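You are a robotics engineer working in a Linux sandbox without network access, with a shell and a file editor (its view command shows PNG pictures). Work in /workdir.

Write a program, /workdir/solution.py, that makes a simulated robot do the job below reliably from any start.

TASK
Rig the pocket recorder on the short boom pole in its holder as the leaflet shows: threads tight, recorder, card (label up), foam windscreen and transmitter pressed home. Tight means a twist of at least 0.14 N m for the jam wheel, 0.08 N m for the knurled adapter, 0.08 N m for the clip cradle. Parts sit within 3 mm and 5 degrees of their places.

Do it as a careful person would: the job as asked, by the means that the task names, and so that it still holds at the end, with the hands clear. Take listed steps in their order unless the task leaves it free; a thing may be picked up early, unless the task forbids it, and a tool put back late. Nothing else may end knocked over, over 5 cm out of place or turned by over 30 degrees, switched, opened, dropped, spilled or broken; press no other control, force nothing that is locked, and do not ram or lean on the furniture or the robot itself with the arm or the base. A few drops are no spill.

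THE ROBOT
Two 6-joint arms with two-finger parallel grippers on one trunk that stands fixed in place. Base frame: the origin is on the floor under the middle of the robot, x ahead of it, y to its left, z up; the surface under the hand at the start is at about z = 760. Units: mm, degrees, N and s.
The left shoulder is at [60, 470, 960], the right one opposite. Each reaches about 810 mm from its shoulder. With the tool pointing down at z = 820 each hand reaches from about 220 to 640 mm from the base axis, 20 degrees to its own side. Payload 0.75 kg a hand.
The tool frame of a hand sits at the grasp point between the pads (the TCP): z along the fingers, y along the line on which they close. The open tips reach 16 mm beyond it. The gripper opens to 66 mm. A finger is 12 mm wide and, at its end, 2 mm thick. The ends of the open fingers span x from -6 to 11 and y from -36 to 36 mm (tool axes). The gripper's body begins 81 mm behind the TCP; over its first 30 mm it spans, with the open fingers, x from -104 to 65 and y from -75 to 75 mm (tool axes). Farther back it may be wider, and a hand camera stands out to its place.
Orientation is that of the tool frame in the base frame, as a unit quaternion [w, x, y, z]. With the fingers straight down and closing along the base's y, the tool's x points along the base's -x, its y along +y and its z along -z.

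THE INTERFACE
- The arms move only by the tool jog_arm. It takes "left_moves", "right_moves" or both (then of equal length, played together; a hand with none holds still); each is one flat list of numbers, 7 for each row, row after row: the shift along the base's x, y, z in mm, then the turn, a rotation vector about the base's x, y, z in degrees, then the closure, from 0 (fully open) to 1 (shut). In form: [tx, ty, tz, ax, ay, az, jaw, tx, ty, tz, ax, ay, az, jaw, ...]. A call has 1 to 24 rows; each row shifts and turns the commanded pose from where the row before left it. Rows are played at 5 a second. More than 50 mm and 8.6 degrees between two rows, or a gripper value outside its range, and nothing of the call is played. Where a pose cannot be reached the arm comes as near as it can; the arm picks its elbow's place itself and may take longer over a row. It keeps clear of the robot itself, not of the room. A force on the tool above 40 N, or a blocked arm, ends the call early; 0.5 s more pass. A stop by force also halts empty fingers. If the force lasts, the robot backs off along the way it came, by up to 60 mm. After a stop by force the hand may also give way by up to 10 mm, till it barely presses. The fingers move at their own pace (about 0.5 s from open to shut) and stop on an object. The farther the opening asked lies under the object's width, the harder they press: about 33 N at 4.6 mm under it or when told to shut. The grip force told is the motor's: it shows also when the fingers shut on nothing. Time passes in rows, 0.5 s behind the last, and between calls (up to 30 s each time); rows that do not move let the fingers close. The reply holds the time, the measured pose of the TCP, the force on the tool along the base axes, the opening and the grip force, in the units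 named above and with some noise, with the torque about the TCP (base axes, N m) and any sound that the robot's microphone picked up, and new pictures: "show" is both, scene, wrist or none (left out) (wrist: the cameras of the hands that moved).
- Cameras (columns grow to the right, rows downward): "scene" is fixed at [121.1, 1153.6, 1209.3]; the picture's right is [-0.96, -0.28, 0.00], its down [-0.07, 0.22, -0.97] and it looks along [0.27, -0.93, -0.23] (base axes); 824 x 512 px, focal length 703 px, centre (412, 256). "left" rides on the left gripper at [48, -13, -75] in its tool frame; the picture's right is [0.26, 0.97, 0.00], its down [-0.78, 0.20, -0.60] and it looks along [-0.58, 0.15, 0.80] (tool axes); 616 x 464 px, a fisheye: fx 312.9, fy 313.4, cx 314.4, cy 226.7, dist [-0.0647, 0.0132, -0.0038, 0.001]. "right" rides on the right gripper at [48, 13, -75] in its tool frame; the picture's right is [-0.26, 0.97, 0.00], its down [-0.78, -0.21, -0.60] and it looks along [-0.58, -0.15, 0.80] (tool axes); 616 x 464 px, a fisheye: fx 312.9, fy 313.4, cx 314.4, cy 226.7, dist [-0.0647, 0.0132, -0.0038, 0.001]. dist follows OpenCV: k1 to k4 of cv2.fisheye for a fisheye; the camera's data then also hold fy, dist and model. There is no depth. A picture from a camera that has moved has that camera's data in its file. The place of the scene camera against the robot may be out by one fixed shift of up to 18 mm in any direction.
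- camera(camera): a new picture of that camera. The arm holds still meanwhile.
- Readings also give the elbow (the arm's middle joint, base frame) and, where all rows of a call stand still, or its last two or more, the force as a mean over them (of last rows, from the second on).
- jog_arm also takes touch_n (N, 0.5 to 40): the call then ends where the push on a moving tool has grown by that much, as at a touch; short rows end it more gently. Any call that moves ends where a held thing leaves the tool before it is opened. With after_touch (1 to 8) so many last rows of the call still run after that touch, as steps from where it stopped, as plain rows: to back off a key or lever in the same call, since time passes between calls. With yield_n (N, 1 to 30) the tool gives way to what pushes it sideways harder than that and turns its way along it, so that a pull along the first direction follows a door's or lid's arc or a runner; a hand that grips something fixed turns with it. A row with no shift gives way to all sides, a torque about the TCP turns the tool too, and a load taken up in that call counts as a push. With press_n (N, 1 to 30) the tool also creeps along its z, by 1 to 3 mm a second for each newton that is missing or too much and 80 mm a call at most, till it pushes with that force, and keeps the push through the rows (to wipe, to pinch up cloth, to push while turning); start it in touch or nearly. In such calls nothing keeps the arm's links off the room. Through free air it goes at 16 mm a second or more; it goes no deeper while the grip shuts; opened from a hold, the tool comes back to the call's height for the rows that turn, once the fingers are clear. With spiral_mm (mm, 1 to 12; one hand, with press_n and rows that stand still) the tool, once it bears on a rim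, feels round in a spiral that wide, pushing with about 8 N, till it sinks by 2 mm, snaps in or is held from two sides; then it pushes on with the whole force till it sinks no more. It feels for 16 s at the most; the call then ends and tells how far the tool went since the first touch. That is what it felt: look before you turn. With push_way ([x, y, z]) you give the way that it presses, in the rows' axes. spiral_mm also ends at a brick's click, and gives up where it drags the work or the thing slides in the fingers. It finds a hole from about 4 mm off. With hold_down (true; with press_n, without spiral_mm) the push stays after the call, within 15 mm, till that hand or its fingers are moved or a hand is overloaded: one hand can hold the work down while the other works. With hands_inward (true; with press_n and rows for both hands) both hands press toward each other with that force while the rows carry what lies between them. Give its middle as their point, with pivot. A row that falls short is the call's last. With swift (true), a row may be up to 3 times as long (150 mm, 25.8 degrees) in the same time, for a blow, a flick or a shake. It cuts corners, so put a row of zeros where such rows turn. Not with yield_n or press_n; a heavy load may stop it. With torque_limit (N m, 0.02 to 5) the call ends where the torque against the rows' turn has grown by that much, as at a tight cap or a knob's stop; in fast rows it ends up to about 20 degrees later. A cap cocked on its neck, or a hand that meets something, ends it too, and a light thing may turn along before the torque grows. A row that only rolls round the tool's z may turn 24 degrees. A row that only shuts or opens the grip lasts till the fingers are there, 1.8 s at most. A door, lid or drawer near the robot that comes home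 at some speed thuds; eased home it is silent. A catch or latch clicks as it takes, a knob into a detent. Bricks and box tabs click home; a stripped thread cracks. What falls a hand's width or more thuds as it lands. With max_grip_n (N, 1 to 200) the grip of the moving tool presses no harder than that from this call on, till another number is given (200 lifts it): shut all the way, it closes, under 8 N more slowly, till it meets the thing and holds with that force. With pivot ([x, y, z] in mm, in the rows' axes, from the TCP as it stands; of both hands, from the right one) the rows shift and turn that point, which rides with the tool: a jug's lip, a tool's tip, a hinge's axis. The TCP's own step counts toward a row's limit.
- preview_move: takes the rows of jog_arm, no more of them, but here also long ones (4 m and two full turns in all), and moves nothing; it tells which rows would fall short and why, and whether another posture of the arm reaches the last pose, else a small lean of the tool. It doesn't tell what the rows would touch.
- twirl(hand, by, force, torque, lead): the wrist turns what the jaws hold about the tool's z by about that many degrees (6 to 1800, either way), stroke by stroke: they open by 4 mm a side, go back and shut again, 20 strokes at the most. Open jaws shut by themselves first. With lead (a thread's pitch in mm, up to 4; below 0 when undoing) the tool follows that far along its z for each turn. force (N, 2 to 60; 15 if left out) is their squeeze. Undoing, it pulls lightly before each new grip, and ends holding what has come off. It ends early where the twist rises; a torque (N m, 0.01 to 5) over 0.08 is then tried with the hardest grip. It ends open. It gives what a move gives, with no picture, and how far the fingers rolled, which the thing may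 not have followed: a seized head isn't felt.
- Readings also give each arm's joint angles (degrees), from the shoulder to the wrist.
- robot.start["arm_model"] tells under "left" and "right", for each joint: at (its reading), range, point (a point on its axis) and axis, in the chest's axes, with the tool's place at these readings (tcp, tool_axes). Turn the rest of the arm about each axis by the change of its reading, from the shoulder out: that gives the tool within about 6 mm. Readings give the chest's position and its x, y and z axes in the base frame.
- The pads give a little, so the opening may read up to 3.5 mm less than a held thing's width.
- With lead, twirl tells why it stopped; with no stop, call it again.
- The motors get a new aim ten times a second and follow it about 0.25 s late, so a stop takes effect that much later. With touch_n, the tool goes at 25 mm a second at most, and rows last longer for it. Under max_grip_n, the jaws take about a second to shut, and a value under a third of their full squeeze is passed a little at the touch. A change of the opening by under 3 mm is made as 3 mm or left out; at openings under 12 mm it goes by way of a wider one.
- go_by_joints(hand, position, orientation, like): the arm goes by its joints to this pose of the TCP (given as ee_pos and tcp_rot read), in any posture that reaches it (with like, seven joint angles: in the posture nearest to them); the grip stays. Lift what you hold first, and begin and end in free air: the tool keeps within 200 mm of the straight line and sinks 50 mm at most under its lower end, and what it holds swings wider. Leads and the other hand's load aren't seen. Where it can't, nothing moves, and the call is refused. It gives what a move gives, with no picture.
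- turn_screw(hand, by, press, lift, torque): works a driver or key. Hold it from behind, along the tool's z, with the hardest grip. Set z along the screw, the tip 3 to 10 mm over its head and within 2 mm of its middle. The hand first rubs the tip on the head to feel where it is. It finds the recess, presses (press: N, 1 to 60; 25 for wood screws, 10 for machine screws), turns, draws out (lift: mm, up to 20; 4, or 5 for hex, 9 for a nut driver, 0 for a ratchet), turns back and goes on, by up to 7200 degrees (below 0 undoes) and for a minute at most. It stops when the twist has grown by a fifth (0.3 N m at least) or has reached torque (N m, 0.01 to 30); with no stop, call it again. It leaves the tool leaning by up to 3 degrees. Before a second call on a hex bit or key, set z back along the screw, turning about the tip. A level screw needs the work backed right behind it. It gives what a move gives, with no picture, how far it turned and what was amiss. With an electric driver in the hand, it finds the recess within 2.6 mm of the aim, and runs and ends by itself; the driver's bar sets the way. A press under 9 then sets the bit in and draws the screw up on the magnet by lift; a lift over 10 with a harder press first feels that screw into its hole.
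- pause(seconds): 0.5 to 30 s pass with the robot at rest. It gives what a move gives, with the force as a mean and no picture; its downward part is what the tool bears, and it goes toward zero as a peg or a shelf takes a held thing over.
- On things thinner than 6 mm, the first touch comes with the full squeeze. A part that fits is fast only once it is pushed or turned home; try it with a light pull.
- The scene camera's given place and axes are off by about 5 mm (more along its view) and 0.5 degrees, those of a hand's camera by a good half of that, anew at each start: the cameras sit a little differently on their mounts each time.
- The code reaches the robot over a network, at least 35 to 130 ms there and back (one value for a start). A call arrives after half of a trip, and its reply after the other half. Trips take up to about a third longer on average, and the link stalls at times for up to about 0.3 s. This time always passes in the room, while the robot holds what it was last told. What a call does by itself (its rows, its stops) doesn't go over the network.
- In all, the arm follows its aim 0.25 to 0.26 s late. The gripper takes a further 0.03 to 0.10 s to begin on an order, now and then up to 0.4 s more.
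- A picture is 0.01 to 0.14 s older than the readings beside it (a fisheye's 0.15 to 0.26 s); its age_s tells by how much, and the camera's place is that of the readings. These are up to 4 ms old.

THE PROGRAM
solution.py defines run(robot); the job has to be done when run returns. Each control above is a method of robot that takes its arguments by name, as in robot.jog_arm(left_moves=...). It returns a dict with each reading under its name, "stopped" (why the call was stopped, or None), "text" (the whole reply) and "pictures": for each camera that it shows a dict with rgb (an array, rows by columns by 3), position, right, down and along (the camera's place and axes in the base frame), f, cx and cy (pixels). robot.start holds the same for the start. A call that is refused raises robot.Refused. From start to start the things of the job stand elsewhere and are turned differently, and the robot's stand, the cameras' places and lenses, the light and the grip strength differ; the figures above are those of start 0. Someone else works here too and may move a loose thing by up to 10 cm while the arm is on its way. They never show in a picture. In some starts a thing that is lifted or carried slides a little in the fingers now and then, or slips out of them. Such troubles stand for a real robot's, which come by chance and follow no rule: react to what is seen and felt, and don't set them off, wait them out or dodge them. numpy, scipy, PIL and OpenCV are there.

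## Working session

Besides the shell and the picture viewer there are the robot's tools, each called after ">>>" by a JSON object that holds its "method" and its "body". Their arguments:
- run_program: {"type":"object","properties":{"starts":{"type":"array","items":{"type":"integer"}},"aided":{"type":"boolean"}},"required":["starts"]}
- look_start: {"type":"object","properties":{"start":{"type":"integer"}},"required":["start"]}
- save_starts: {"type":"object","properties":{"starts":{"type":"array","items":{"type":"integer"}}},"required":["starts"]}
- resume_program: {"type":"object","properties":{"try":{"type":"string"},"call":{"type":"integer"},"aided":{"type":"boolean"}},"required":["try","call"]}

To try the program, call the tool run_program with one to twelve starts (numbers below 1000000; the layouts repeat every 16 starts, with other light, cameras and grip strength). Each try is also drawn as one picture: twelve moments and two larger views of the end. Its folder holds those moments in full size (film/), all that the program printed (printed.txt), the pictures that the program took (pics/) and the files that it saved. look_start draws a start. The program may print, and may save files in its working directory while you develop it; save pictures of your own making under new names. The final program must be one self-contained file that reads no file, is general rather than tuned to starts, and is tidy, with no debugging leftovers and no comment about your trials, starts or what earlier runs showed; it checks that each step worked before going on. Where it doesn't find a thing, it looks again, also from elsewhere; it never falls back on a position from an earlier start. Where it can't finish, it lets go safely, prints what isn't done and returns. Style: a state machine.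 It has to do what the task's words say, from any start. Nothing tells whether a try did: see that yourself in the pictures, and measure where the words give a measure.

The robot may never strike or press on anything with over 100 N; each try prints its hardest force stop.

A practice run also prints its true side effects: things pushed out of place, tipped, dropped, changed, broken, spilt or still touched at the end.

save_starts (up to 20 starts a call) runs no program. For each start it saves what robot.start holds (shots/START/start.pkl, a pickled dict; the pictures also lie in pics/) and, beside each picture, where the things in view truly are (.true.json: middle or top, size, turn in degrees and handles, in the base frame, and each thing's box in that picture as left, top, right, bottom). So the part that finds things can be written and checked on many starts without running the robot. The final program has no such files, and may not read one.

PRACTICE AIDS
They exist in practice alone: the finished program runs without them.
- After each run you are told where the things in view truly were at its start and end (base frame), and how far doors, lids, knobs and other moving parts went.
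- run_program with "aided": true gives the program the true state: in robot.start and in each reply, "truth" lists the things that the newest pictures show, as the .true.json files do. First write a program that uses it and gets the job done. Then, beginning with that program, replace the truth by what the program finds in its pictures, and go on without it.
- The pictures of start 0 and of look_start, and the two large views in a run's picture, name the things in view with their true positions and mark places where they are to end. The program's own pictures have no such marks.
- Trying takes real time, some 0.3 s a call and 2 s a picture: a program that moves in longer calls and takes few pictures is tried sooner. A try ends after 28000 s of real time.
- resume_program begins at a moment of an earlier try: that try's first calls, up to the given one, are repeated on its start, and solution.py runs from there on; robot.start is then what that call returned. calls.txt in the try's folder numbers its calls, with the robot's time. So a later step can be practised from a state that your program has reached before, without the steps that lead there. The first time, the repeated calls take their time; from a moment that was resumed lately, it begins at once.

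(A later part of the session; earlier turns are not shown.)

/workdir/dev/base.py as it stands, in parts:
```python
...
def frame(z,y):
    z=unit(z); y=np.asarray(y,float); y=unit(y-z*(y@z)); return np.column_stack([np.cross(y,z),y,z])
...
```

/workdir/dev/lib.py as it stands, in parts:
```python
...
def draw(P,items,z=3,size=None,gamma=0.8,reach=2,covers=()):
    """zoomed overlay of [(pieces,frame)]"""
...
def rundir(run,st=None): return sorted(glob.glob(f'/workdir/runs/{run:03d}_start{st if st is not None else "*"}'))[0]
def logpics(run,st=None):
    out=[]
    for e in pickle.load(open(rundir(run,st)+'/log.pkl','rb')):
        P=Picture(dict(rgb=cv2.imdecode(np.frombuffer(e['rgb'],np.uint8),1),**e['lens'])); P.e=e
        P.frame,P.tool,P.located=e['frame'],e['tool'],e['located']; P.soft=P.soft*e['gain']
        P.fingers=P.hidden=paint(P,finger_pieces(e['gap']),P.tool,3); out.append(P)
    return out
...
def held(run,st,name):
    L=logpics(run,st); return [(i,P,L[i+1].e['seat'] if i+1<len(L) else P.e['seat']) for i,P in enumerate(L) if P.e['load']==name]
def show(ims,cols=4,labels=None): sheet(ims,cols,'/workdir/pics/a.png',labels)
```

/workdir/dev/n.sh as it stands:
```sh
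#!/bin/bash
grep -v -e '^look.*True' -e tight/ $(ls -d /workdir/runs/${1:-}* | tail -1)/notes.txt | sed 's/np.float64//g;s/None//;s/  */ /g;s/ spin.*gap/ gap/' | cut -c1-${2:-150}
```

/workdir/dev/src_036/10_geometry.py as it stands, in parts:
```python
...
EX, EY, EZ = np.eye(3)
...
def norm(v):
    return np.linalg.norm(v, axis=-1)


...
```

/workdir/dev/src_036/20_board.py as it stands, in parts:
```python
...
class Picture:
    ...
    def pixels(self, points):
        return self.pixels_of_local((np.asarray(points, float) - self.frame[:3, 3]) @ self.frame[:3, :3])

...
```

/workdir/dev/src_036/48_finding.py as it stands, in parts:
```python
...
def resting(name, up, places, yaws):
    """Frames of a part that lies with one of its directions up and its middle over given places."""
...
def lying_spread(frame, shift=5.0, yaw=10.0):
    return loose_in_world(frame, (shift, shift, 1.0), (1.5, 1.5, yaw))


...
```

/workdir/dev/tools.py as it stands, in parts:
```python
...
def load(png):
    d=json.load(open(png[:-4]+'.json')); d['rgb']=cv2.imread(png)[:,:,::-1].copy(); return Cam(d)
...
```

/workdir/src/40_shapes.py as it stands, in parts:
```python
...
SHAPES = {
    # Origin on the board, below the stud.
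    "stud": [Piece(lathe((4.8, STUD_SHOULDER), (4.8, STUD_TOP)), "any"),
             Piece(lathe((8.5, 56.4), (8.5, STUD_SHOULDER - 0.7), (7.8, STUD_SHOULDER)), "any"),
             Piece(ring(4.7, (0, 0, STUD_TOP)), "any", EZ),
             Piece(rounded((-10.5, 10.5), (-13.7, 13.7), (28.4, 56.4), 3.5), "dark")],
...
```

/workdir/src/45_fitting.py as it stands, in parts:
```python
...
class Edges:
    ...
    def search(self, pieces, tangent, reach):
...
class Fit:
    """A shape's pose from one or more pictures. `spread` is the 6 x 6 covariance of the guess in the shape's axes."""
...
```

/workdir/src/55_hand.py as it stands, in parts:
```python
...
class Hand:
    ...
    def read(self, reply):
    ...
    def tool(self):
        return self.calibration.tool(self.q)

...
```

```bash
cd /workdir/dev; cat lib.py; cat ../src/40_shapes.py
```

```text
import glob,pickle,json,os,sys,time
for _f in sorted(glob.glob('/workdir/src/*.py')): exec(compile(open(_f).read(),_f,'exec'))
from tools import sheet,save,zoom,truth,start
np.set_printoptions(linewidth=200,suppress=True,precision=2)
def told(d): return pose(d['position'],Rotation.from_matrix(np.column_stack([d['right'],d['down'],d['along']])).as_matrix())
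def oldlog(run): return pickle.load(open(glob.glob(f'/workdir/runs/{run}*/log.pkl')[0],'rb'))
def pics(name='loc004'):
    out=[]
    for e in pickle.load(open(f'/workdir/dev/{name}.pkl','rb')):
        P=Picture(e['data']); P.frame=e['frame']; P.e=e; out.append(P)
    return out
def plane(P,frame,u0,u1,v0,v1,res,gamma=1.0,tick=10):
    """picture resampled on the xy plane of frame"""
    us=np.arange(u0,u1,res); vs=np.arange(v1,v0,-res); U,V=np.meshgrid(us,vs)
    px=P.pixels(apply(frame,np.stack([U,V,0*U],-1).reshape(-1,3))).reshape(U.shape+(2,)).astype(np.float32)
    im=cv2.remap(P.rgb,px[...,0],px[...,1],cv2.INTER_CUBIC); im=(255*(im/255.)**gamma).astype(np.uint8)
    for u in range(int(math.ceil(u0/tick))*tick,int(u1),tick):
        x=int((u-u0)/res); cv2.line(im,(x,0),(x,8),(255,255,0),1); cv2.putText(im,str(u),(x-10,20),0,0.38,(255,255,0),1,cv2.LINE_AA)
        for v in range(int(math.ceil(v0/tick))*tick,int(v1),tick): im[max(0,int((v1-v)/res)-1):int((v1-v)/res)+1,max(0,x-1):x+1]=(255,0,255)
    for v in range(int(math.ceil(v0/tick))*tick,int(v1),tick):
        y=int((v1-v)/res); cv2.line(im,(0,y),(8,y),(255,255,0),1); cv2.putText(im,str(v),(10,y+4),0,0.38,(255,255,0),1,cv2.LINE_AA)
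    return im
def draw(P,items,z=3,size=None,gamma=0.8,reach=2,covers=()):
    """zoomed overlay of [(pieces,frame)]"""
    Es=[Edges(P,p,f,reach,covers) for p,f in items]; Es=[e for e in Es if e.count]
    px=np.vstack([e.pixels for e in Es]) if Es else np.array([[0,0],[616,464]]); c=(px.min(0)+px.max(0))/2
    size=size or 400; z=min(6,size/(np.ptp(px,axis=0).max()+24)); o=c-size/2/z
    M=np.array([[1/z,0,o[0]],[0,1/z,o[1]]]); im=cv2.warpAffine(P.rgb,M,(size,size),flags=cv2.INTER_CUBIC|cv2.WARP_INVERSE_MAP)
    im=(255*(im/255.)**gamma).astype(np.uint8)
    for e in Es:
        for p,s,of in zip(e.pixels,e.strength,e.offset):
            u=((p-o)*z*4).round().astype(int); cv2.circle(im,tuple(map(int,u)),4,(0,255,255) if s>.25 and abs(of)<1 else (255,0,255),-1,cv2.LINE_AA,2)
    return im
def balance(P):
    g=is_green(P.soft); P.soft=P.soft*(np.array([140,180,148])/np.median(P.soft[g],axis=0)).astype(np.float32)
def rundir(run,st=None): return sorted(glob.glob(f'/workdir/runs/{run:03d}_start{st if st is not None else "*"}'))[0]
def logpics(run,st=None):
    out=[]
    for e in pickle.load(open(rundir(run,st)+'/log.pkl','rb')):
        P=Picture(dict(rgb=cv2.imdecode(np.frombuffer(e['rgb'],np.uint8),1),**e['lens'])); P.e=e
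        P.frame,P.tool,P.located=e['frame'],e['tool'],e['located']; P.soft=P.soft*e['gain']
        P.fingers=P.hidden=paint(P,finger_pieces(e['gap']),P.tool,3); out.append(P)
    return out
NAMES={'wheel':'jam wheel','adapter':'knurled adapter','cradle':'clip cradle','recorder':'pocket recorder','card':'recorder card','foam':'foam windscreen','transmitter':'plug-in transmitter'}
def true_places(st):
    T=truth(st%16); b=np.array(T['work board']['centre'],float); b[2]=771
    return {k:(np.array(T[v]['centre'])-b,T[v]['yaw'],T[v]['tilt']) for k,v in NAMES.items()}
def note(*a): print(*a)
class FakeRobot:
    def __init__(s,st): s.start=start(st)
def true_frames(st):
    T=true_places(st); out={}
    out['holder']=flat(75.3,.2,0,0); out['stud']=flat(75.3,.2,0,0)
    def put(n,up,yaw_dir,axis):
        F=resting(n,up,T[n][0][:2],0.0); d=F[:3,axis]; out[n]=squared_up(n,resting(n,up,T[n][0][:2],yaw_dir-math.degrees(math.atan2(d[1],d[0]))))
    put('wheel',EZ,0,0); put('adapter',EY,T['adapter'][1]-90,2); put('cradle',TAIL_DOWN if T['cradle'][2]>10 else EZ,T['cradle'][1]+90,1)
    put('recorder',EZ,T['recorder'][1]+90,1); put('card',EZ,180,1); put('foam',EY,0,2); put('transmitter',EY,180,2)
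    return out
def fake(st,cls=None):
    B=(cls or Handler)(FakeRobot(st)); T=truth(st); b=np.array(T['work board']['centre'],float); b[2]=771; B.board=b
    for h in B.hands.values(): h.calibration.terms[:3]=b
    B.parts=true_frames(st); B.fixtures=boxes_at(np.eye(4),[((-112,-100),(266,298),(0,16)),((-83,-67),(-300,-260),(0,14))])
    return B
def held(run,st,name):
    L=logpics(run,st); return [(i,P,L[i+1].e['seat'] if i+1<len(L) else P.e['seat']) for i,P in enumerate(L) if P.e['load']==name]
def show(ims,cols=4,labels=None): sheet(ims,cols,'/workdir/pics/a.png',labels)
# ----------------------------------------------------------------------------------------------------------------------
# Shapes of the parts, as convex pieces and flat marks
# ----------------------------------------------------------------------------------------------------------------------
def corners(x, y, z):
    return np.array([(a, b, c) for a in x for b in y for c in z], float)


def rounded(x, y, z, radius):
    """Points on a box with rounded edges."""
    ways = unit(corners((0, 1, 2.4), (0, 1, 2.4), (0, 1, 2.4))[1:])
    low, high = np.array([x, y, z], float).T
    signs = corners((-1, 1), (-1, 1), (-1, 1))
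    centres = (low + high) / 2 + signs * ((high - low) / 2 - radius)
    return np.unique((centres[:, None] + radius * signs[:, None] * ways).reshape(-1, 3).round(3), axis=0)


def ring(radius, centre, axis=2, count=32):
    angle = np.linspace(0, 2 * np.pi, count, endpoint=False)
    circle = np.stack([np.cos(angle), np.sin(angle), 0 * angle], axis=1)
    return radius * np.roll(circle, (axis + 1) % 3, axis=1) + centre


def lathe(*profile):
    """Points of a body of revolution about z, from (radius, height) pairs."""
    return np.vstack([ring(radius, (0, 0, height)) for radius, height in profile])


class Piece:
    """A convex solid, or with `facing` a flat mark that shows from one side. `tint` names its colour, if it has one."""

    def __init__(self, points, tint, facing=None):
        self.points, self.tint, self.facing = np.asarray(points, float), tint, facing
        self.centre = self.points.mean(axis=0)
        if facing is None:
            hull = ConvexHull(self.points)
            self.points = self.points[hull.vertices]
            self.planes = np.unique(hull.equations.round(4), axis=0)

    def outline(self, eye):
        """The corners of the outline as seen from a point, counter-clockwise."""
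        view = unit(self.centre - eye)
        if self.facing is not None and view @ self.facing > -0.2:
            return self.points[:0]
        side = unit(np.cross(view, EX if abs(view[0]) < 0.8 else EY))
        local = (self.points - eye) @ np.column_stack([side, np.cross(view, side), view])
        spots = local[:, :2] / np.maximum(local[:, 2:], 1.0)
        return self.points[cv2.convexHull((1000 * spots).astype(np.float32), returnPoints=False)[:, 0]]

    def covers(self, eye, points, margin):
        """Which points lie within or behind this solid, grown by a margin."""
        start = self.planes[:, :3] @ eye + self.planes[:, 3] - margin
        rate = (points - eye) @ self.planes[:, :3].T
        with np.errstate(divide="ignore", invalid="ignore"):
            crossing = -start / rate
        enter = np.where(rate < 0, crossing, 0.0).max(axis=1)
        leave = np.where(rate > 0, crossing, 1.0).min(axis=1)
        return enter < np.minimum(leave, 1.0)


def moved(pieces, frame):
    return [Piece(apply(frame, piece.points), piece.tint, None if piece.facing is None else frame[:3, :3] @ piece.facing)
            for piece in pieces]


def mirrored(points):
    points = np.array(points, float)
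    return np.vstack([points, points * (-1, 1, 1)])


def slab(outline, low, high):
    return np.array([(x, y, z) for x, y in outline for z in (low, high)], float)


WHEEL_HEIGHT, ADAPTER_BODY, ADAPTER_HEIGHT = 9.2, 16.8, 23.6
STUD_SHOULDER, STUD_TOP = 85.7, 101.2
CRADLE_FLOOR = 19.5
SLOT = np.array([26.0, 23.4, 16.1])
JACK = np.array([0.0, -55.1, 18.2])

SHAPES = {
    # Origin on the board, below the stud.
    "stud": [Piece(lathe((4.8, STUD_SHOULDER), (4.8, STUD_TOP)), "any"),
             Piece(lathe((8.5, 56.4), (8.5, STUD_SHOULDER - 0.7), (7.8, STUD_SHOULDER)), "any"),
             Piece(ring(4.7, (0, 0, STUD_TOP)), "any", EZ),
             Piece(rounded((-10.5, 10.5), (-13.7, 13.7), (28.4, 56.4), 3.5), "dark")],
    "holder": [Piece(corners((-54.5, 54.5), (-54, 310), (0, 8)), "dark"),
               Piece(np.vstack([ring(16, (0, y, 42.5), axis=1) for y in (225, 375)]), "dark"),
               Piece(np.vstack([ring(12, (0, y, 42.5), axis=1) for y in (-13, 225)]), "dark"),
               Piece(lathe((8.5, 8), (8.5, STUD_TOP)), "any")],
    # Origin in the middle of the lower face.
    "wheel": [Piece(lathe((22.9, 0), (23.95, 1), (23.95, WHEEL_HEIGHT - 1), (22.9, WHEEL_HEIGHT)), "red"),
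              Piece(ring(4.9, (0, 0, WHEEL_HEIGHT)), "any", EZ), Piece(ring(4.9, (0, 0, 0)), "any", -EZ)],
    # Origin in the mouth of the bore, z toward the screw.
    "adapter": [Piece(lathe((8.5, 0), (9.1, 0.6), (9.1, ADAPTER_BODY - 0.6), (8.5, ADAPTER_BODY)), "brass"),
                Piece(lathe((3.0, ADAPTER_BODY), (3.0, ADAPTER_HEIGHT)), "steel"),
                Piece(ring(4.8, (0, 0, 0)), "dark", -EZ), Piece(ring(8.9, (0, 0, ADAPTER_BODY)), "brass", EZ)],
    # Origin in the mouth of the threaded boss, y toward the nose.
    "cradle": [Piece(mirrored(slab([(29.2, -49.6), (29.2, -16), (16.5, 42), (15.2, 44.3), (12.3, 45.5)],
                                   CRADLE_FLOOR - 3.5, CRADLE_FLOOR)), "dark"),
               Piece(corners((27.2, 29.2), (-49.6, -16), (CRADLE_FLOOR - 3.5, 38.5)), "dark"),
               Piece(corners((-27.2, -29.2), (-49.6, -16), (CRADLE_FLOOR - 3.5, 38.5)), "dark"),
               Piece(corners((-29.2, 29.2), (-49.6, -47.4), (CRADLE_FLOOR - 3.5, CRADLE_FLOOR + 4)), "dark"),
               Piece(lathe((10, 0), (10, CRADLE_FLOOR - 3)), "dark")],
    # Origin in the middle of the underside, y toward the microphones.
    "recorder": [Piece(rounded((-26, 26), (-55.1, 55.1), (0, 30.2), 3.9), "pale"),
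                 Piece(corners((-19.5, 19.5), (55, 59.5), (4, 26)), "dark"),
                 Piece(corners((-19, 19), (59.5, 80), (5, 25)), None),
                 Piece(corners((-20.9, 20.9), (13.6, 41.3), (30.4,)), "dark", EZ),
                 Piece(corners((-18.3, 18.3), (16.2, 38.8), (30.5,)), "bright", EZ),
                 Piece(ring(6.5, (0, -3.75, 30.5)), "red", EZ),
                 Piece(SLOT + corners((0.1,), (-13.5, 13.5), (-2.3, 2.3)), "dark", EX),
                 Piece(ring(2.2, JACK - 0.1 * EY, axis=1), "dark", -EY)]
    + [Piece(ring(4.1, (x, -21.85, 30.5)), "dark", EZ) for x in (-14.05, 0, 14.05)],
    # Origin in the middle of the leading edge, which goes in along -z; the label faces +y.
    "card": [Piece(corners((-12, 12), (-1.05, 1.05), (0, 32)), "brass")],
    # Origin in the middle of the mouth, which goes on along -z.
    "foam": [Piece(np.maximum(rounded((-29.2, 29.2), (-21.3, 21.3), (-3, 46.5), 12), (-99, -99, 0)), "pale"),
             Piece(corners((-20.5, 20.5), (-12, 12), (-0.1,)), "dark", -EZ)],
    # Origin at the tip of the plug, which goes in along -z.
    "transmitter": [Piece(rounded((-10, 10), (-8.1, 8.1), (13.8, 53.9), 2.3), "blue"),
                    Piece(lathe((0.8, 0), (1.6, 1.5), (1.6, 13.8)), "steel")],
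}
WIDTHS = {"wheel": 47.0, "adapter": 18.0, "cradle": 58.4, "recorder": 52.0, "card": 2.1, "foam": 58.0,
          "transmitter": 20.0}
FINGER = [np.array([(-0.8, 0, 14.8), (8.8, 0, 14.8), (-0.8, 1.8, 14.8), (8.8, 1.8, 14.8), (-27.2, 7.5, -57.6),
                    (21, 5, -37), (19.2, 25, -37), (-27.2, 26, -57.6)]),
          np.vstack([ring(8.3, (19.6, y, -49.8), axis=1, count=12) for y in (5.7, 26.5)]),
          corners((-27, 24), (6, 30), (-56, -81))]


def held_pieces(name, gap, sight):
    """Seen from the hand, foam is squashed, the card's face glares and the adapter's far rim gives no edge end-on."""
    if name == "card":
        return [Piece(SHAPES[name][0].points, "glossy brass")]
    if name == "foam":
        return moved(SHAPES[name], np.diag([min(1.0, (gap + 1.4) / WIDTHS[name]), 1.0, 1.0, 1.0]))
    if name == "adapter" and abs(sight[2]) > 0.75:
        return [Piece(SHAPES[name][0].points, None)] + SHAPES[name][1:]
    return SHAPES[name]


def finger_pieces(gap):
    return [Piece((points + (0, gap / 2, 0)) * (1, side, 1), "dark") for points in FINGER for side in (-1, 1)]
```

```bash
cd /workdir/dev; cat ../src/45_fitting.py ../src/48_finding.py
```

```text
# ----------------------------------------------------------------------------------------------------------------------
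# Fitting shapes to pictures
# ----------------------------------------------------------------------------------------------------------------------
def step_up(value, low, high):
    return np.clip((value - low) / (high - low), 0.0, 1.0)


def tint_share(colour, tint):
    """How well colours (scaled so that the board has its usual green) match a tint, from 0 to 1."""
    red, green, blue = np.moveaxis(np.log(colour + 4.0), -1, 0)
    grey = (1 - step_up(green - np.maximum(red, blue), 0.07, 0.16)) * (1 - step_up(np.abs(red - blue), 0.25, 0.45))
    if tint == "red":
        return step_up(red - green, 0.15, 0.4) * step_up(blue - green, -0.5, -0.25)
    if tint == "brass":
        return step_up(green - blue, 0.33, 0.6) * step_up(green - red, -0.45, -0.3)
    if tint == "glossy brass":
        return np.maximum(tint_share(colour, "brass"), step_up(np.minimum(red, green), 5.2, 5.4))
    if tint == "blue":
        return step_up(blue - red, 0.25, 0.5) * step_up(blue - green, 0.0, 0.15)
    if tint == "pale":
        return 0.3 * step_up(green, 3.2, 3.8) + 0.7 * grey * step_up(green, 3.6, 4.2)
    if tint == "steel":
        return 0.3 + 0.7 * grey
    if tint == "dark":
        return np.maximum(1 - step_up(green, 4.0, 5.0), 0.6 * grey * (1 - step_up(green, 5.0, 5.3)))
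    if tint == "bright":
        return step_up(green, 4.0, 5.0)
    return np.ones_like(red)


def dense(polygon, eye, spacing):
    """Points along a closed polygon, so many radians apart as seen from a point, and the directions there."""
    sides, sights = np.roll(polygon, -1, axis=0) - polygon, unit(polygon - eye)
    lengths = norm(np.roll(sights, -1, axis=0) - sights) + 1e-9
    ends = np.cumsum(lengths)
    places = np.arange(max(8, int(ends[-1] / spacing))) + 0.5
    places *= ends[-1] / len(places)
    index = np.searchsorted(ends, places)
    return polygon[index] + sides[index] * (1.0 - (ends[index] - places) / lengths[index])[:, None], unit(sides[index])


def paint(picture, pieces, frame, grow=0):
    """Mask of the pixels that solid pieces cover."""
    mask = np.zeros(picture.hidden.shape, np.uint8)
    eye = apply(inverse(frame), picture.frame[:3, 3])
    for piece in pieces:
        if piece.facing is None:
            outline = piece.outline(eye)
            sides = np.roll(outline, -1, axis=0) - outline
            points = (outline[:, None] + sides[:, None] * np.linspace(0, 1, 6, endpoint=False)[:, None]).reshape(-1, 3)
            cv2.fillPoly(mask, [picture.pixels(apply(frame, points)).round().astype(np.int32)], 1)
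    return cv2.dilate(mask, np.ones((2 * grow + 1, 2 * grow + 1), np.uint8))


class Edges:
    """The visible outline of a shape in one picture, and the edges that the picture shows near it."""

    def __init__(self, picture, pieces, frame, reach, covers=()):
        eye = apply(inverse(frame), picture.frame[:3, 3])
        points, ways, owners = [np.zeros((0, 3))], [np.zeros((0, 3))], [np.zeros(0, int)]
        for index, piece in enumerate(pieces):
            outline = piece.outline(eye)
            if len(outline) < 3 or piece.tint is None:
                continue
            spots, along = dense(outline, eye, 2.5 / picture.focal[0])
            free = np.ones(len(spots), bool)
            for other in pieces:
                if other is not piece and other.facing is None:
                    free &= ~other.covers(eye, spots, -0.3)
            points.append(spots[free])
            ways.append(along[free])
            owners.append(np.full(free.sum(), index))
        points, ways, owners = np.vstack(points), np.vstack(ways), np.concatenate(owners)
        self.whole = len(points)
        self.picture, self.count = picture, 0
        if not self.whole:
            return
        world = apply(frame, points)
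        pixels = picture.pixels(world)
        free = picture.shows(pixels) & (world[:, 2] > -0.5)
        for others, place in covers:
            back = inverse(place)
            for other in others:
                if other.facing is None:
                    free &= ~other.covers(apply(back, picture.frame[:3, 3]), apply(back, world), 0.5)
        self.points, self.owners, self.pixels = points[free], owners[free], pixels[free]
        self.count = int(free.sum())
        if not self.count:
            return
        tangent = unit(picture.pixels(apply(frame, self.points + 0.1 * ways[free])) - self.pixels)
        self.normals = np.stack([tangent[:, 1], -tangent[:, 0]], axis=1)
        self.search(pieces, tangent, reach)

    def search(self, pieces, tangent, reach):
        steps = np.arange(-reach - 2.0, reach + 2.01, 0.5)
        line = self.pixels[:, None] + steps[:, None] * self.normals[:, None]
        colour = sum(self.picture.sample(self.picture.soft, line + k * tangent[:, None]) for k in (-1, 0, 1)) / 3
        share = np.ones(colour.shape[:2])
        plain = np.zeros(self.count, bool)
        for index in np.unique(self.owners):
            mine = self.owners == index
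            share[mine] = tint_share(colour[mine], pieces[index].tint)
            plain[mine] = pieces[index].tint == "any"
        level = np.sqrt(colour)
        change = norm(level[:, 5:-3] - level[:, 3:-5])
        inside, outside = share[:, :-8], share[:, 8:]
        fitting = np.where(plain[:, None], 1.0, inside * (1.0 - 0.75 * outside))
        peak = np.zeros(change.shape, bool)
        peak[:, 1:-1] = (change[:, 1:-1] >= change[:, :-2]) & (change[:, 1:-1] > change[:, 2:])
        strength = peak * np.minimum(np.sqrt(change / 1.2), 1.3) * step_up(change, 0.1, 0.3) * fitting
        strength *= self.picture.sample(self.picture.hidden, line[:, 4:-4], cv2.INTER_NEAREST) == 0
        best = np.clip((strength * np.exp(-(steps[4:-4] / reach) ** 2)).argmax(axis=1), 1, change.shape[1] - 2)
        rows = np.arange(self.count)
        before, here, after = (change[rows, best + k] for k in (-1, 0, 1))
        self.offset = steps[4:-4][best] + 0.25 * np.clip((before - after) / (before - 2 * here + after - 1e-6), -1, 1)
        self.strength = np.minimum(strength[rows, best], 1.0)

    def slopes(self, frame):
        """Pixels that each point moves outward for a shift (mm) or turn (degrees) in the shape's own axes."""
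        moves = np.concatenate([np.broadcast_to(np.eye(3), (self.count, 3, 3)),
                                np.radians(np.cross(np.eye(3), self.points[:, None]))], axis=1)
        pixels = self.picture.pixels(apply(frame, self.points[:, None] + 0.05 * moves))
        return ((pixels - self.pixels[:, None]) * self.normals[:, None]).sum(axis=2) / 0.05


class Fit:
    """A shape's pose from one or more pictures. `spread` is the 6 x 6 covariance of the guess in the shape's axes."""

    def __init__(self, pictures, pieces, guess, spread, reaches=(10, 7, 5, 3, 2, 2), covers=()):
        self.frame, self.spread, self.quality, self.seen = guess, spread, 0.0, 0.0
        prior = np.linalg.inv(spread)
        for reach in reaches:
            views = [Edges(picture, pieces, self.frame, reach, covers) for picture in pictures]
            views = [view for view in views if view.count >= 8]
            if not views:
                self.quality = self.seen = 0.0
                return
            slope = np.vstack([view.slopes(self.frame) for view in views])
            offset = np.concatenate([view.offset for view in views])
            strength = np.concatenate([view.strength for view in views])
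            away, step = step_to(guess, self.frame), np.zeros(6)
            for scale in (0.8 * reach, 0.5 * reach, 0.35 * reach, 0.35 * reach):
                weight = strength / (1 + ((offset - slope @ step) / scale) ** 2) ** 2 / (0.35 * reach + 0.3) ** 2
                information = (slope * weight[:, None]).T @ slope + prior
                step = np.linalg.solve(information, (slope * weight[:, None]).T @ offset - prior @ away)
            self.frame, self.spread = nudged(self.frame, step), np.linalg.inv(information)
            self.quality = float(np.mean(np.minimum(2 * strength, 1.0) * np.exp(-(offset - slope @ step) ** 2)))
            self.seen = max(view.count / view.whole for view in views)
            self.count = len(offset)


def loose(shift, turning):
    """Covariance from spreads along and about a shape's axes."""
    return np.diag(np.r_[np.broadcast_to(shift, 3), np.broadcast_to(turning, 3)].astype(float) ** 2)


def loose_in_world(frame, shift, turning, centre=None):
    """The same from spreads along and about the outer axes, with turns about a given centre."""
    change = np.eye(6)
    if centre is not None:
        change[:3, 3:] = np.radians(np.cross(np.eye(3), frame[:3, 3] - centre)).T
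    change = np.kron(np.eye(2), frame[:3, :3].T) @ change
    return change @ loose(shift, turning) @ change.T
# ----------------------------------------------------------------------------------------------------------------------
# Finding the parts that lie about
# ----------------------------------------------------------------------------------------------------------------------
TABLE_LEVEL, CARD_STAND = -11.0, 2.2
TAIL_DOWN = about(0, -20.5)[:, 2]
UPS = {"holder": [EZ], "wheel": [EZ], "adapter": [EY, EZ], "cradle": [TAIL_DOWN, EZ], "recorder": [EZ],
       "card": [EZ], "foam": [EY], "transmitter": [EY]}
CELL = 4.0
MAP = np.stack(np.meshgrid(np.arange(-152.0, 156.0, CELL), np.arange(-540.0, 540.0, CELL), indexing="ij"), axis=-1)


FRONTS = {"card": (np.array([0.0, 1.05, 21.0]), EY), "foam": (np.zeros(3), -EZ)}


def shows_front(name, picture, frame):
    """Whether the card shows white print, or the foam a mouth that is darker than its lip, on the expected side."""
    def colours(*spans):
        return picture.sample(picture.soft, picture.pixels(apply(frame, FRONTS[name][0] + corners(*spans))))

    if name == "card":
        face = colours(np.arange(-8, 9), (0,), np.arange(-7, 7))
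        note('front', np.mean(face[:, 2] > 0.55 * face[:, 1]))
        return np.mean(face[:, 2] > 0.55 * face[:, 1]) > 0.1
    mouth, lip = (np.median(colours(np.arange(-14, 15, 2), rows, (0,))) for rows in (np.arange(-2, 10), (-14, -15, -16)))
    note('front', mouth, lip)
    return mouth < 0.8 * lip


def solid_points(name):
    return np.vstack([piece.points for piece in SHAPES[name] if piece.facing is None])


def middle_of(name):
    points = solid_points(name)
    return (points.min(axis=0) + points.max(axis=0)) / 2


def resting(name, up, places, yaws):
    """Frames of a part that lies with one of its directions up and its middle over given places."""
    axis = np.cross(up, EZ)
    rotation = turn((unit(axis) if norm(axis) > 1e-6 else EX) * math.degrees(math.acos(np.clip(up[2], -1.0, 1.0))))
    middle = rotation @ middle_of(name)
    lying = pose((-middle[0], -middle[1], -(solid_points(name) @ rotation[2]).min()), rotation)
    places = np.asarray(places, float)
    level = np.where((np.abs(places) < BOARD_HALF + 5).all(axis=-1), 0.0, TABLE_LEVEL)
    if name == "card" and up[2] > 0.9:
        level = level + CARD_STAND
    return pose(np.concatenate([places, level[..., None]], axis=-1), about(2, yaws)) @ lying


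def squared_up(name, frame):
    """The frame of a round part that lies on its side, rolled so that its y points up."""
    if name != "adapter" or abs(frame[2, 2]) > 0.7:
        return frame
    side = unit(np.cross(EZ, frame[:3, 2]))
    return pose(frame[:3, 3], np.column_stack([side, np.cross(frame[:3, 2], side), frame[:3, 2]]))


def inner_points(name, count=70):
    """Points spread through the pieces that have a part's main colour."""
    points = solid_points(name)
    cloud = np.random.default_rng(0).uniform(points.min(axis=0), points.max(axis=0), (60 * count, 3))
    inside = [(cloud @ piece.planes[:, :3].T + piece.planes[:, 3] < 0).all(axis=1)
              for piece in SHAPES[name] if piece.facing is None and piece.tint in (None, SHAPES[name][0].tint)]
    return cloud[np.any(inside, axis=0)][:count]


class Evidence:
    """How much the pictures agree that there is something of a given colour at a point."""

    def __init__(self, pictures, likeness, covers):
        self.pictures, self.layers = pictures, []
        for picture in pictures:
            known = picture.hidden.copy()
            for pieces, frame in covers:
                known |= paint(picture, pieces, frame, 3)
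            self.layers.append(np.dstack([likeness(picture.soft), 1.0 - known]).astype(np.float32))

    def weighed(self, points):
        total, weights = np.zeros(points.shape[:-1]), np.zeros(points.shape[:-1])
        for picture, layer in zip(self.pictures, self.layers):
            pixels = picture.pixels(points)
            share, free = np.moveaxis(picture.sample(layer, pixels), -1, 0)
            sight = picture.frame[:3, 3] - points
            weight = free * picture.shows(pixels) * np.maximum(unit(sight)[..., 2] - 0.25, 0.0) * (250.0 / norm(sight)) ** 2
            total, weights = total + share * weight, weights + weight
        return total, weights

    def at(self, points):
        total, weights = self.weighed(points)
        return total / (weights + 0.05)

    def level(self, height):
        return self.at(np.dstack([MAP, np.full(MAP.shape[:2], height)])).astype(np.float32)


def main_colour(name):
    tint = SHAPES[name][0].tint
    if tint == "pale":
        return lambda colour: np.maximum(tint_share(colour, tint) - 0.3, 0.0) / 0.7
    if tint == "dark":
        return lambda colour: tint_share(colour, tint) * ~(is_green(colour) | is_wood(colour))
    return lambda colour: tint_share(colour, tint)


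def best_views(pictures, point, count):
    """The pictures that show a point largest."""
    shown = [picture for picture in pictures if picture.shows(picture.pixels([point]))[0]]
    return sorted(shown, key=lambda picture: norm(picture.frame[:3, 3] - point))[:count]


def lying_spread(frame, shift=5.0, yaw=10.0):
    return loose_in_world(frame, (shift, shift, 1.0), (1.5, 1.5, yaw))


def search(name, pictures, covers, near=None, radius=1e3):
    """The best fit of a part to the blobs of its colour; its `merit` is over 0.3 or so for the real thing."""
    evidence, inner = Evidence(pictures, main_colour(name), covers), inner_points(name)
    lying = apply(resting(name, UPS[name][0], (0.0, 0.0), 0.0), inner)
    size = np.sqrt(np.prod(np.ptp(lying[:, :2], axis=0) + 4.0)) / CELL
    chart = evidence.level(lying[:, 2].mean())
    chart = cv2.GaussianBlur(chart, (0, 0), 0.25 * size) - 0.7 * cv2.GaussianBlur(chart, (0, 0), 0.9 * size)
    if near is not None:
        chart[norm(MAP - near[:2]) > radius] = 0.0
    steps = np.linspace(-1.0, 1.0, 5) * (2.0 + 0.6 * size)
    offsets, yaws = corners(steps, steps, (0,))[:, :2], np.arange(0.0, 360.0, 360.0 if name == "wheel" else 15.0)
    fits = []
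    for _ in range(4):
        cell = np.unravel_index(chart.argmax(), chart.shape)
        if chart[cell] < 0.08 or (fits and max(fit.merit for fit in fits) > 0.55):
            break
        chart[norm(MAP - MAP[cell]) < 0.8 * size * CELL + 8.0] = 0.0
        views = best_views(pictures, np.r_[MAP[cell], lying[:, 2].mean()], 4)
        for up in UPS[name]:
            frames = resting(name, up, (MAP[cell] + offsets)[None], yaws[:, None])
            scores = evidence.at(apply(frames.reshape(-1, 4, 4), inner)).mean(axis=1).reshape(frames.shape[:2])
            tops = scores.max(axis=1)
            for _ in range(4):
                index = tops.argmax()
                if tops[index] < max(0.25, 0.8 * scores.max()):
                    break
                tops[np.abs(wrap(yaws - yaws[index])) < 50.0] = 0.0
                guess = frames[index, scores[index].argmax()]
                fit = Fit(views, SHAPES[name], guess, lying_spread(guess, 6.0, 15.0), (14, 10, 7, 5, 3, 2, 2), covers)
                fit.merit = fit.quality * min(1.0, 1.5 * evidence.at(apply(fit.frame, inner)).mean(), 2.5 * fit.seen)
                fits.append(fit)
    return max(fits, key=lambda fit: fit.merit, default=None)


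def find_holder(pictures):
    """The holder lies along the board: match its footprint, then fit the stud."""
    chart = Evidence(pictures, main_colour("holder"), ()).level(8.0)
    plate = SHAPES["holder"][0]
    size = (np.ptp(plate.points, axis=0)[:2] / CELL).round().astype(int) | 1
    sums = [cv2.boxFilter(chart, -1, (int(size[1] + rim), int(size[0] + rim)), normalize=False) for rim in (0, 8)]
    score = (2.5 * sums[0] - 1.5 * sums[1]) * (np.abs(MAP) < BOARD_HALF).all(axis=2)
    guess = pose(np.r_[MAP[np.unravel_index(score.argmax(), score.shape)] - plate.centre[:2], 0.0])
    return Fit(pictures, SHAPES["holder"], guess, loose((6, 6, 0.3), (0.2, 0.2, 1.0)), (14, 10, 7, 5, 3, 2))


def find_blocks(pictures, covers):
    """Boxes round the wooden blocks that stand on the board."""
    chart = Evidence(pictures, lambda c: 1.0 * (c[..., 0] > c[..., 1]) * (c[..., 1] > 1.12 * c[..., 2]), covers).level(8.0)
    solid = (chart > 0.6) & (np.abs(MAP) < BOARD_HALF - 14).all(axis=2)
    count, labels = cv2.connectedComponents(solid.astype(np.uint8))
    spots = [MAP[labels == label] for label in range(1, count)]
    return boxes_at(np.eye(4), [np.c_[np.r_[cells.min(axis=0) - 2, 0], np.r_[cells.max(axis=0) + 2, 16]]
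                                for cells in spots if len(cells) > 5])
```

```bash
cd /workdir/dev; cat > t1.py <<'EOF'
from lib import *
ims=[];lab=[]
H=held(39,0,'transmitter')
for i,P,seat in H[:5]:
    ims.append(draw(P,[(SHAPES['transmitter'],P.tool@seat)],size=330)); lab.append(f's0 {i}')
ims.append(cv2.resize(H[3][1].rgb,(330,330))); lab.append('full')
H=held(39,10,'transmitter')
for i,P,seat in H[:2]:
    ims.append(draw(P,[(SHAPES['transmitter'],P.tool@seat)],size=330)); lab.append(f's10 {i}')
L=logpics(39,10); i0=H[0][0]
F=H[0][1].tool@H[0][2]
import pickle
F=resting('transmitter',EY,(-129.4,-160.7),0.0)
for k in (3,2,1):
    P=L[i0-k]
    best=max((Fit([P],SHAPES['transmitter'],g,lying_spread(g,6,15),(14,10,7,5,3,2,2)) for g in [resting('transmitter',EY,(x,-160.7),y) for x,y in ((-102,90),(-102,-90),(-88,90),(-88,-90))]),key=lambda f:f.quality)
    ims.append(draw(P,[(SHAPES['transmitter'],best.frame)],size=330)); lab.append(f's10 {i0-k} {best.quality:.2f}')
show(ims,4,lab)
EOF
python t1.py; ./n.sh 039_start10 | grep stock
```

```text
stock wheel (array([-51.3, -76. , 0.4]), 0.94)
stock transmitter (array([ -61.7, -160.6, 8.4]), 0.81)
stock cradle (array([-25.9, 347.8, 2. ]), 0.58)
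stock recorder (array([ 10.4, -183.1, -0.5]), 0.73)
stock foam (array([ 97.1, -301.9, 20.8]), 0.53)
stock adapter (array([-104.5, 0.3, 9.3]), 0.67)
stock card (array([ -76.3, -280.3, 2.6]), 0.67)
```

View /workdir/pics/a.png

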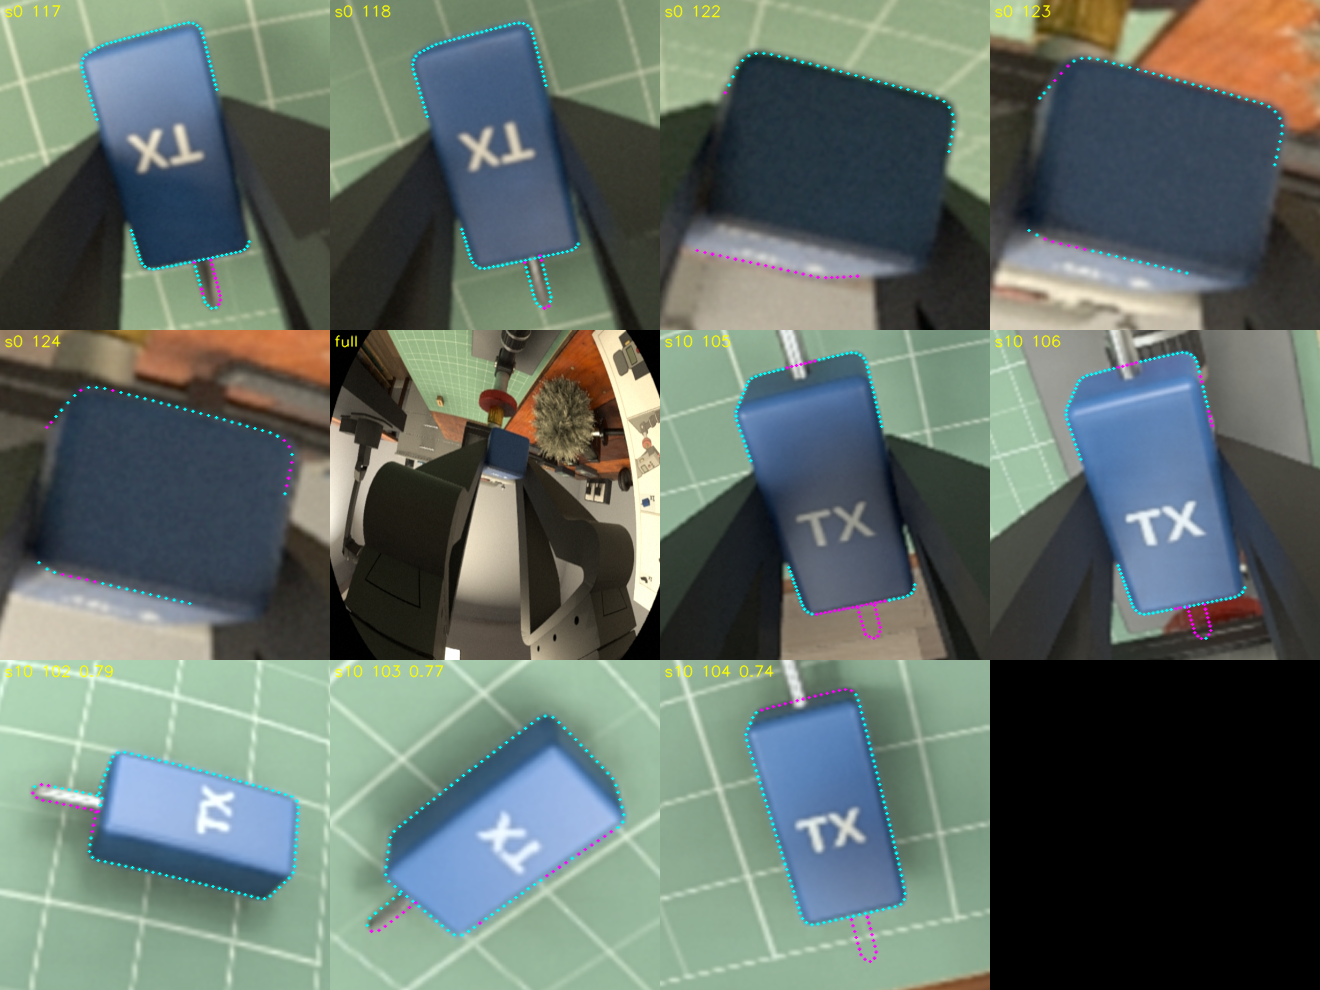

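```bash
cd /workdir/dev; for s in 12 15; do ./n.sh 039_start$s 190 | sed -n '/set in the card/,$p' | head -16; done; grep -h "leaves\|left the\|slipped\|thud" ../runs/03[0-9]*/notes.txt | cut -c1-200 | head -30; python - <<'EOF'
import json,glob
for f in glob.glob('/workdir/shots/0/**/*.true.json',recursive=True)[:3]:
    d=json.load(open(f))
    for t in (d if isinstance(d,list) else d.get('things',d)):
        if 'card' in t['name'] or 'board' in t['name'] or 'table' in t['name']: print(t)
EOF
```

```text
CHECKPOINT 632 set in the card t=1005
find card 35.0 (array([ -76.9, -279.9, 2.4]), 91, 3, 0.56)
front 0.6134453781512605
plan card right grip [ 0. 0. -1.] [-1. 0. -0.] direct 
refit card [-1.1 -1. -0. -2.1 -0.2 -0.5] 0.82 1.0
take card [ 0.7 -0.5 0.4 -0.1 -0.2 0.1] [-0.5 0.3 1.5]
inspect card [ 0.7 0.4 0.1 -0. 0.4 -0.1] 0.74 0.41 1.0 TRUTH [-0.1 -1.6 1.6] tilt 0/0
 call 652 jog_arm stopped in row 18 (right hand): the held thing left the tool; the commanded pose is now the measured one ['stopped in row 18 (right hand): the held thing left the tool; the
TROUBLE 653 set in the card the card slipped out of the fingers
 TRUE recorder card [358.0, -485.0, 779.0] -69.0 110
CHECKPOINT 658 set in the card t=1046
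find card 35.0 (array([ -64.8, -289.3, 2.8]), 110, 1, (0.28))
find card 200.0 (array([ -64.5, -289.9, 2.6]), -68, 2, (0.23))
find card 1000.0 (array([ -64.3, -290.8, 2.3]), -68, 2, 0.32)
find card 35.0 (array([ -65.7, -289.6, 2. ]), -60, 1, 0.24)
find card 200.0 (array([ -46.9, -282.8, 3. ]), 113, 2, (0.27))
CHECKPOINT 702 set in the card t=1074
find card 35.0 (array([ -75.2, -281.2, 2.3]), -89, 1, 0.61)
front 0.0
front 0.8403361344537815
plan card right grip [ 0. 0. -1.] [-1. 0. -0.] direct 
refit card [ 1.3 -0.5 0. -0.6 -0.3 -0.3] 0.6 1.0
take card [ 2.9 -0.6 1.6 -0.1 -0.5 0.1] [-3.2 -0.9 1.3]
inspect card [-0.5 0.4 -0.3 0. 0.5 -0. ] 0.7 0.43 0.9 TRUTH [-1.2 -0.8 -0.4] tilt 2/2
 call 732 jog_arm stopped in row 20 (right hand): the held thing left the tool; the commanded pose is now the measured one ['heard: thud', 'stopped in row 20 (right hand): the held thing lef
TROUBLE 733 set in the card the card slipped out of the fingers
 TRUE recorder card [331.0, -487.0, 772.0] -35.0 90
CHECKPOINT 738 set in the card t=1128
find card 35.0 (array([ -25.7, -298.8, 2.9]), -126, 4, 0.49)
front 0.6428571428571429
plan card right grip [ 0. 0. -1.] [-1. 0. -0.] direct 
refit card [-0. -0.1 0. -0. 0. 0.6] 0.3 1.0
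   call 239 jog_arm stopped in row 6 (right hand): the held thing left the tool; the commanded pose is now the measured one ['stopped in row 6 (right hand): the held thing left the tool; the commanded
TROUBLE 240 start the adapter the adapter slipped out of the fingers
   call 1561 jog_arm None ['heard: thud']
   call 652 jog_arm stopped in row 18 (right hand): the held thing left the tool; the commanded pose is now the measured one ['stopped in row 18 (right hand): the held thing left the tool; the command
TROUBLE 653 set in the card the card slipped out of the fingers
   call 235 jog_arm stopped in row 7 (right hand): the held thing left the tool; the commanded pose is now the measured one ['heard: thud', 'stopped in row 7 (right hand): the held thing left the tool
TROUBLE 236 start the adapter the adapter slipped out of the fingers
   call 732 jog_arm stopped in row 20 (right hand): the held thing left the tool; the commanded pose is now the measured one ['heard: thud', 'stopped in row 20 (right hand): the held thing left the to
TROUBLE 733 set in the card the card slipped out of the fingers
   call 248 jog_arm stopped in row 5 (right hand): the held thing left the tool; the commanded pose is now the measured one ['stopped in row 5 (right hand): the held thing left the tool; the commanded
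TROUBLE 249 start the adapter the adapter slipped out of the fingers
{'name': 'recorder card', 'centre': [388.0, -380.0, 789.0], 'size': [24.0, 2.0, 32.0], 'yaw': -90.0, 'tilt': 0, 'foot_top_z': [773.0, 805.0], 'box': [495, 263, 498, 275]}
{'name': 'work board', 'centre': [463.0, -100.0, 773.0], 'size': [800.0, 290.0, 27.0], 'yaw': -90.0, 'tilt': 0, 'foot_top_z': [760.0, 787.0], 'box': [270, 260, 533, 418]}
{'name': 'card flap', 'centre': [772.0, -223.0, 836.0], 'handles': [[770.0, -227.0, 837.0]], 'moves': 'turns', 'axis': [-0.89, 0.45, 0.04], 'pivot': [775.0, -218.0, 836.0], 'now': 0.9, 'shut_open': [0.0, 140.0]}
{'name': 'recorder card', 'centre': [388.0, -380.0, 789.0], 'size': [24.0, 2.0, 32.0], 'yaw': -90.0, 'tilt': 0, 'foot_top_z': [773.0, 805.0], 'box': [243, 49, 270, 61]}
{'name': 'work board', 'centre': [463.0, -100.0, 773.0], 'size': [800.0, 290.0, 27.0], 'yaw': -90.0, 'tilt': 0, 'foot_top_z': [760.0, 787.0], 'box': [129, -94, 646, 231]}
{'name': 'card flap', 'centre': [772.0, -223.0, 836.0], 'handles': [[770.0, -227.0, 837.0]], 'moves': 'turns', 'axis': [-0.89, 0.45, 0.04], 'pivot': [775.0, -218.0, 836.0], 'now': 0.9, 'shut_open': [0.0, 140.0], 'box': [453, 284, 463, 297]}
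{'name': 'recorder card', 'centre': [388.0, -380.0, 789.0], 'size': [24.0, 2.0, 32.0], 'yaw': -90.0, 'tilt': 0, 'foot_top_z': [773.0, 805.0], 'box': [4, 101, 26, 119]}
{'name': 'work board', 'centre': [463.0, -100.0, 773.0], 'size': [800.0, 290.0, 27.0], 'yaw': -90.0, 'tilt': 0, 'foot_top_z': [760.0, 787.0], 'box': [-15, -2, 535, 295]}
{'name': 'card flap', 'centre': [772.0, -223.0, 836.0], 'handles': [[770.0, -227.0, 837.0]], 'moves': 'turns', 'axis': [-0.89, 0.45, 0.04], 'pivot': [775.0, -218.0, 836.0], 'now': 0.9, 'shut_open': [0.0, 140.0]}
```

```bash
cd /workdir/dev; cat > t1.py <<'EOF'
from lib import *
ims=[];lab=[]
def crop(P,pt,mm=110,size=330):
    c=P.pixels([pt])[0]; d=norm(P.frame[:3,3]-pt); z=size/(mm/d*313); o=c-size/2/z
    M=np.array([[1/z,0,o[0]],[0,1/z,o[1]]]); return cv2.warpAffine(P.rgb,M,(size,size),flags=cv2.INTER_CUBIC|cv2.WARP_INVERSE_MAP)
for st,call in ((12,0),(15,0)):
    L=logpics(39,st)
    import re
    txt=open(rundir(39,st)+'/notes.txt').read()
    call=int(re.search(r'TROUBLE (\d+) set in the card the card slipped',txt).group(1))
    i0=[i for i,P in enumerate(L) if P.e['call']>call][0]
    for i in (i0-3,i0-2,i0,i0+1,i0+2,i0+3):
        ims.append(crop(L[i],np.array([-62,-283,5.]))); lab.append(f's{st} {i}')
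show(ims,4,lab)
EOF
python t1.py
```

```text
(no output)
```

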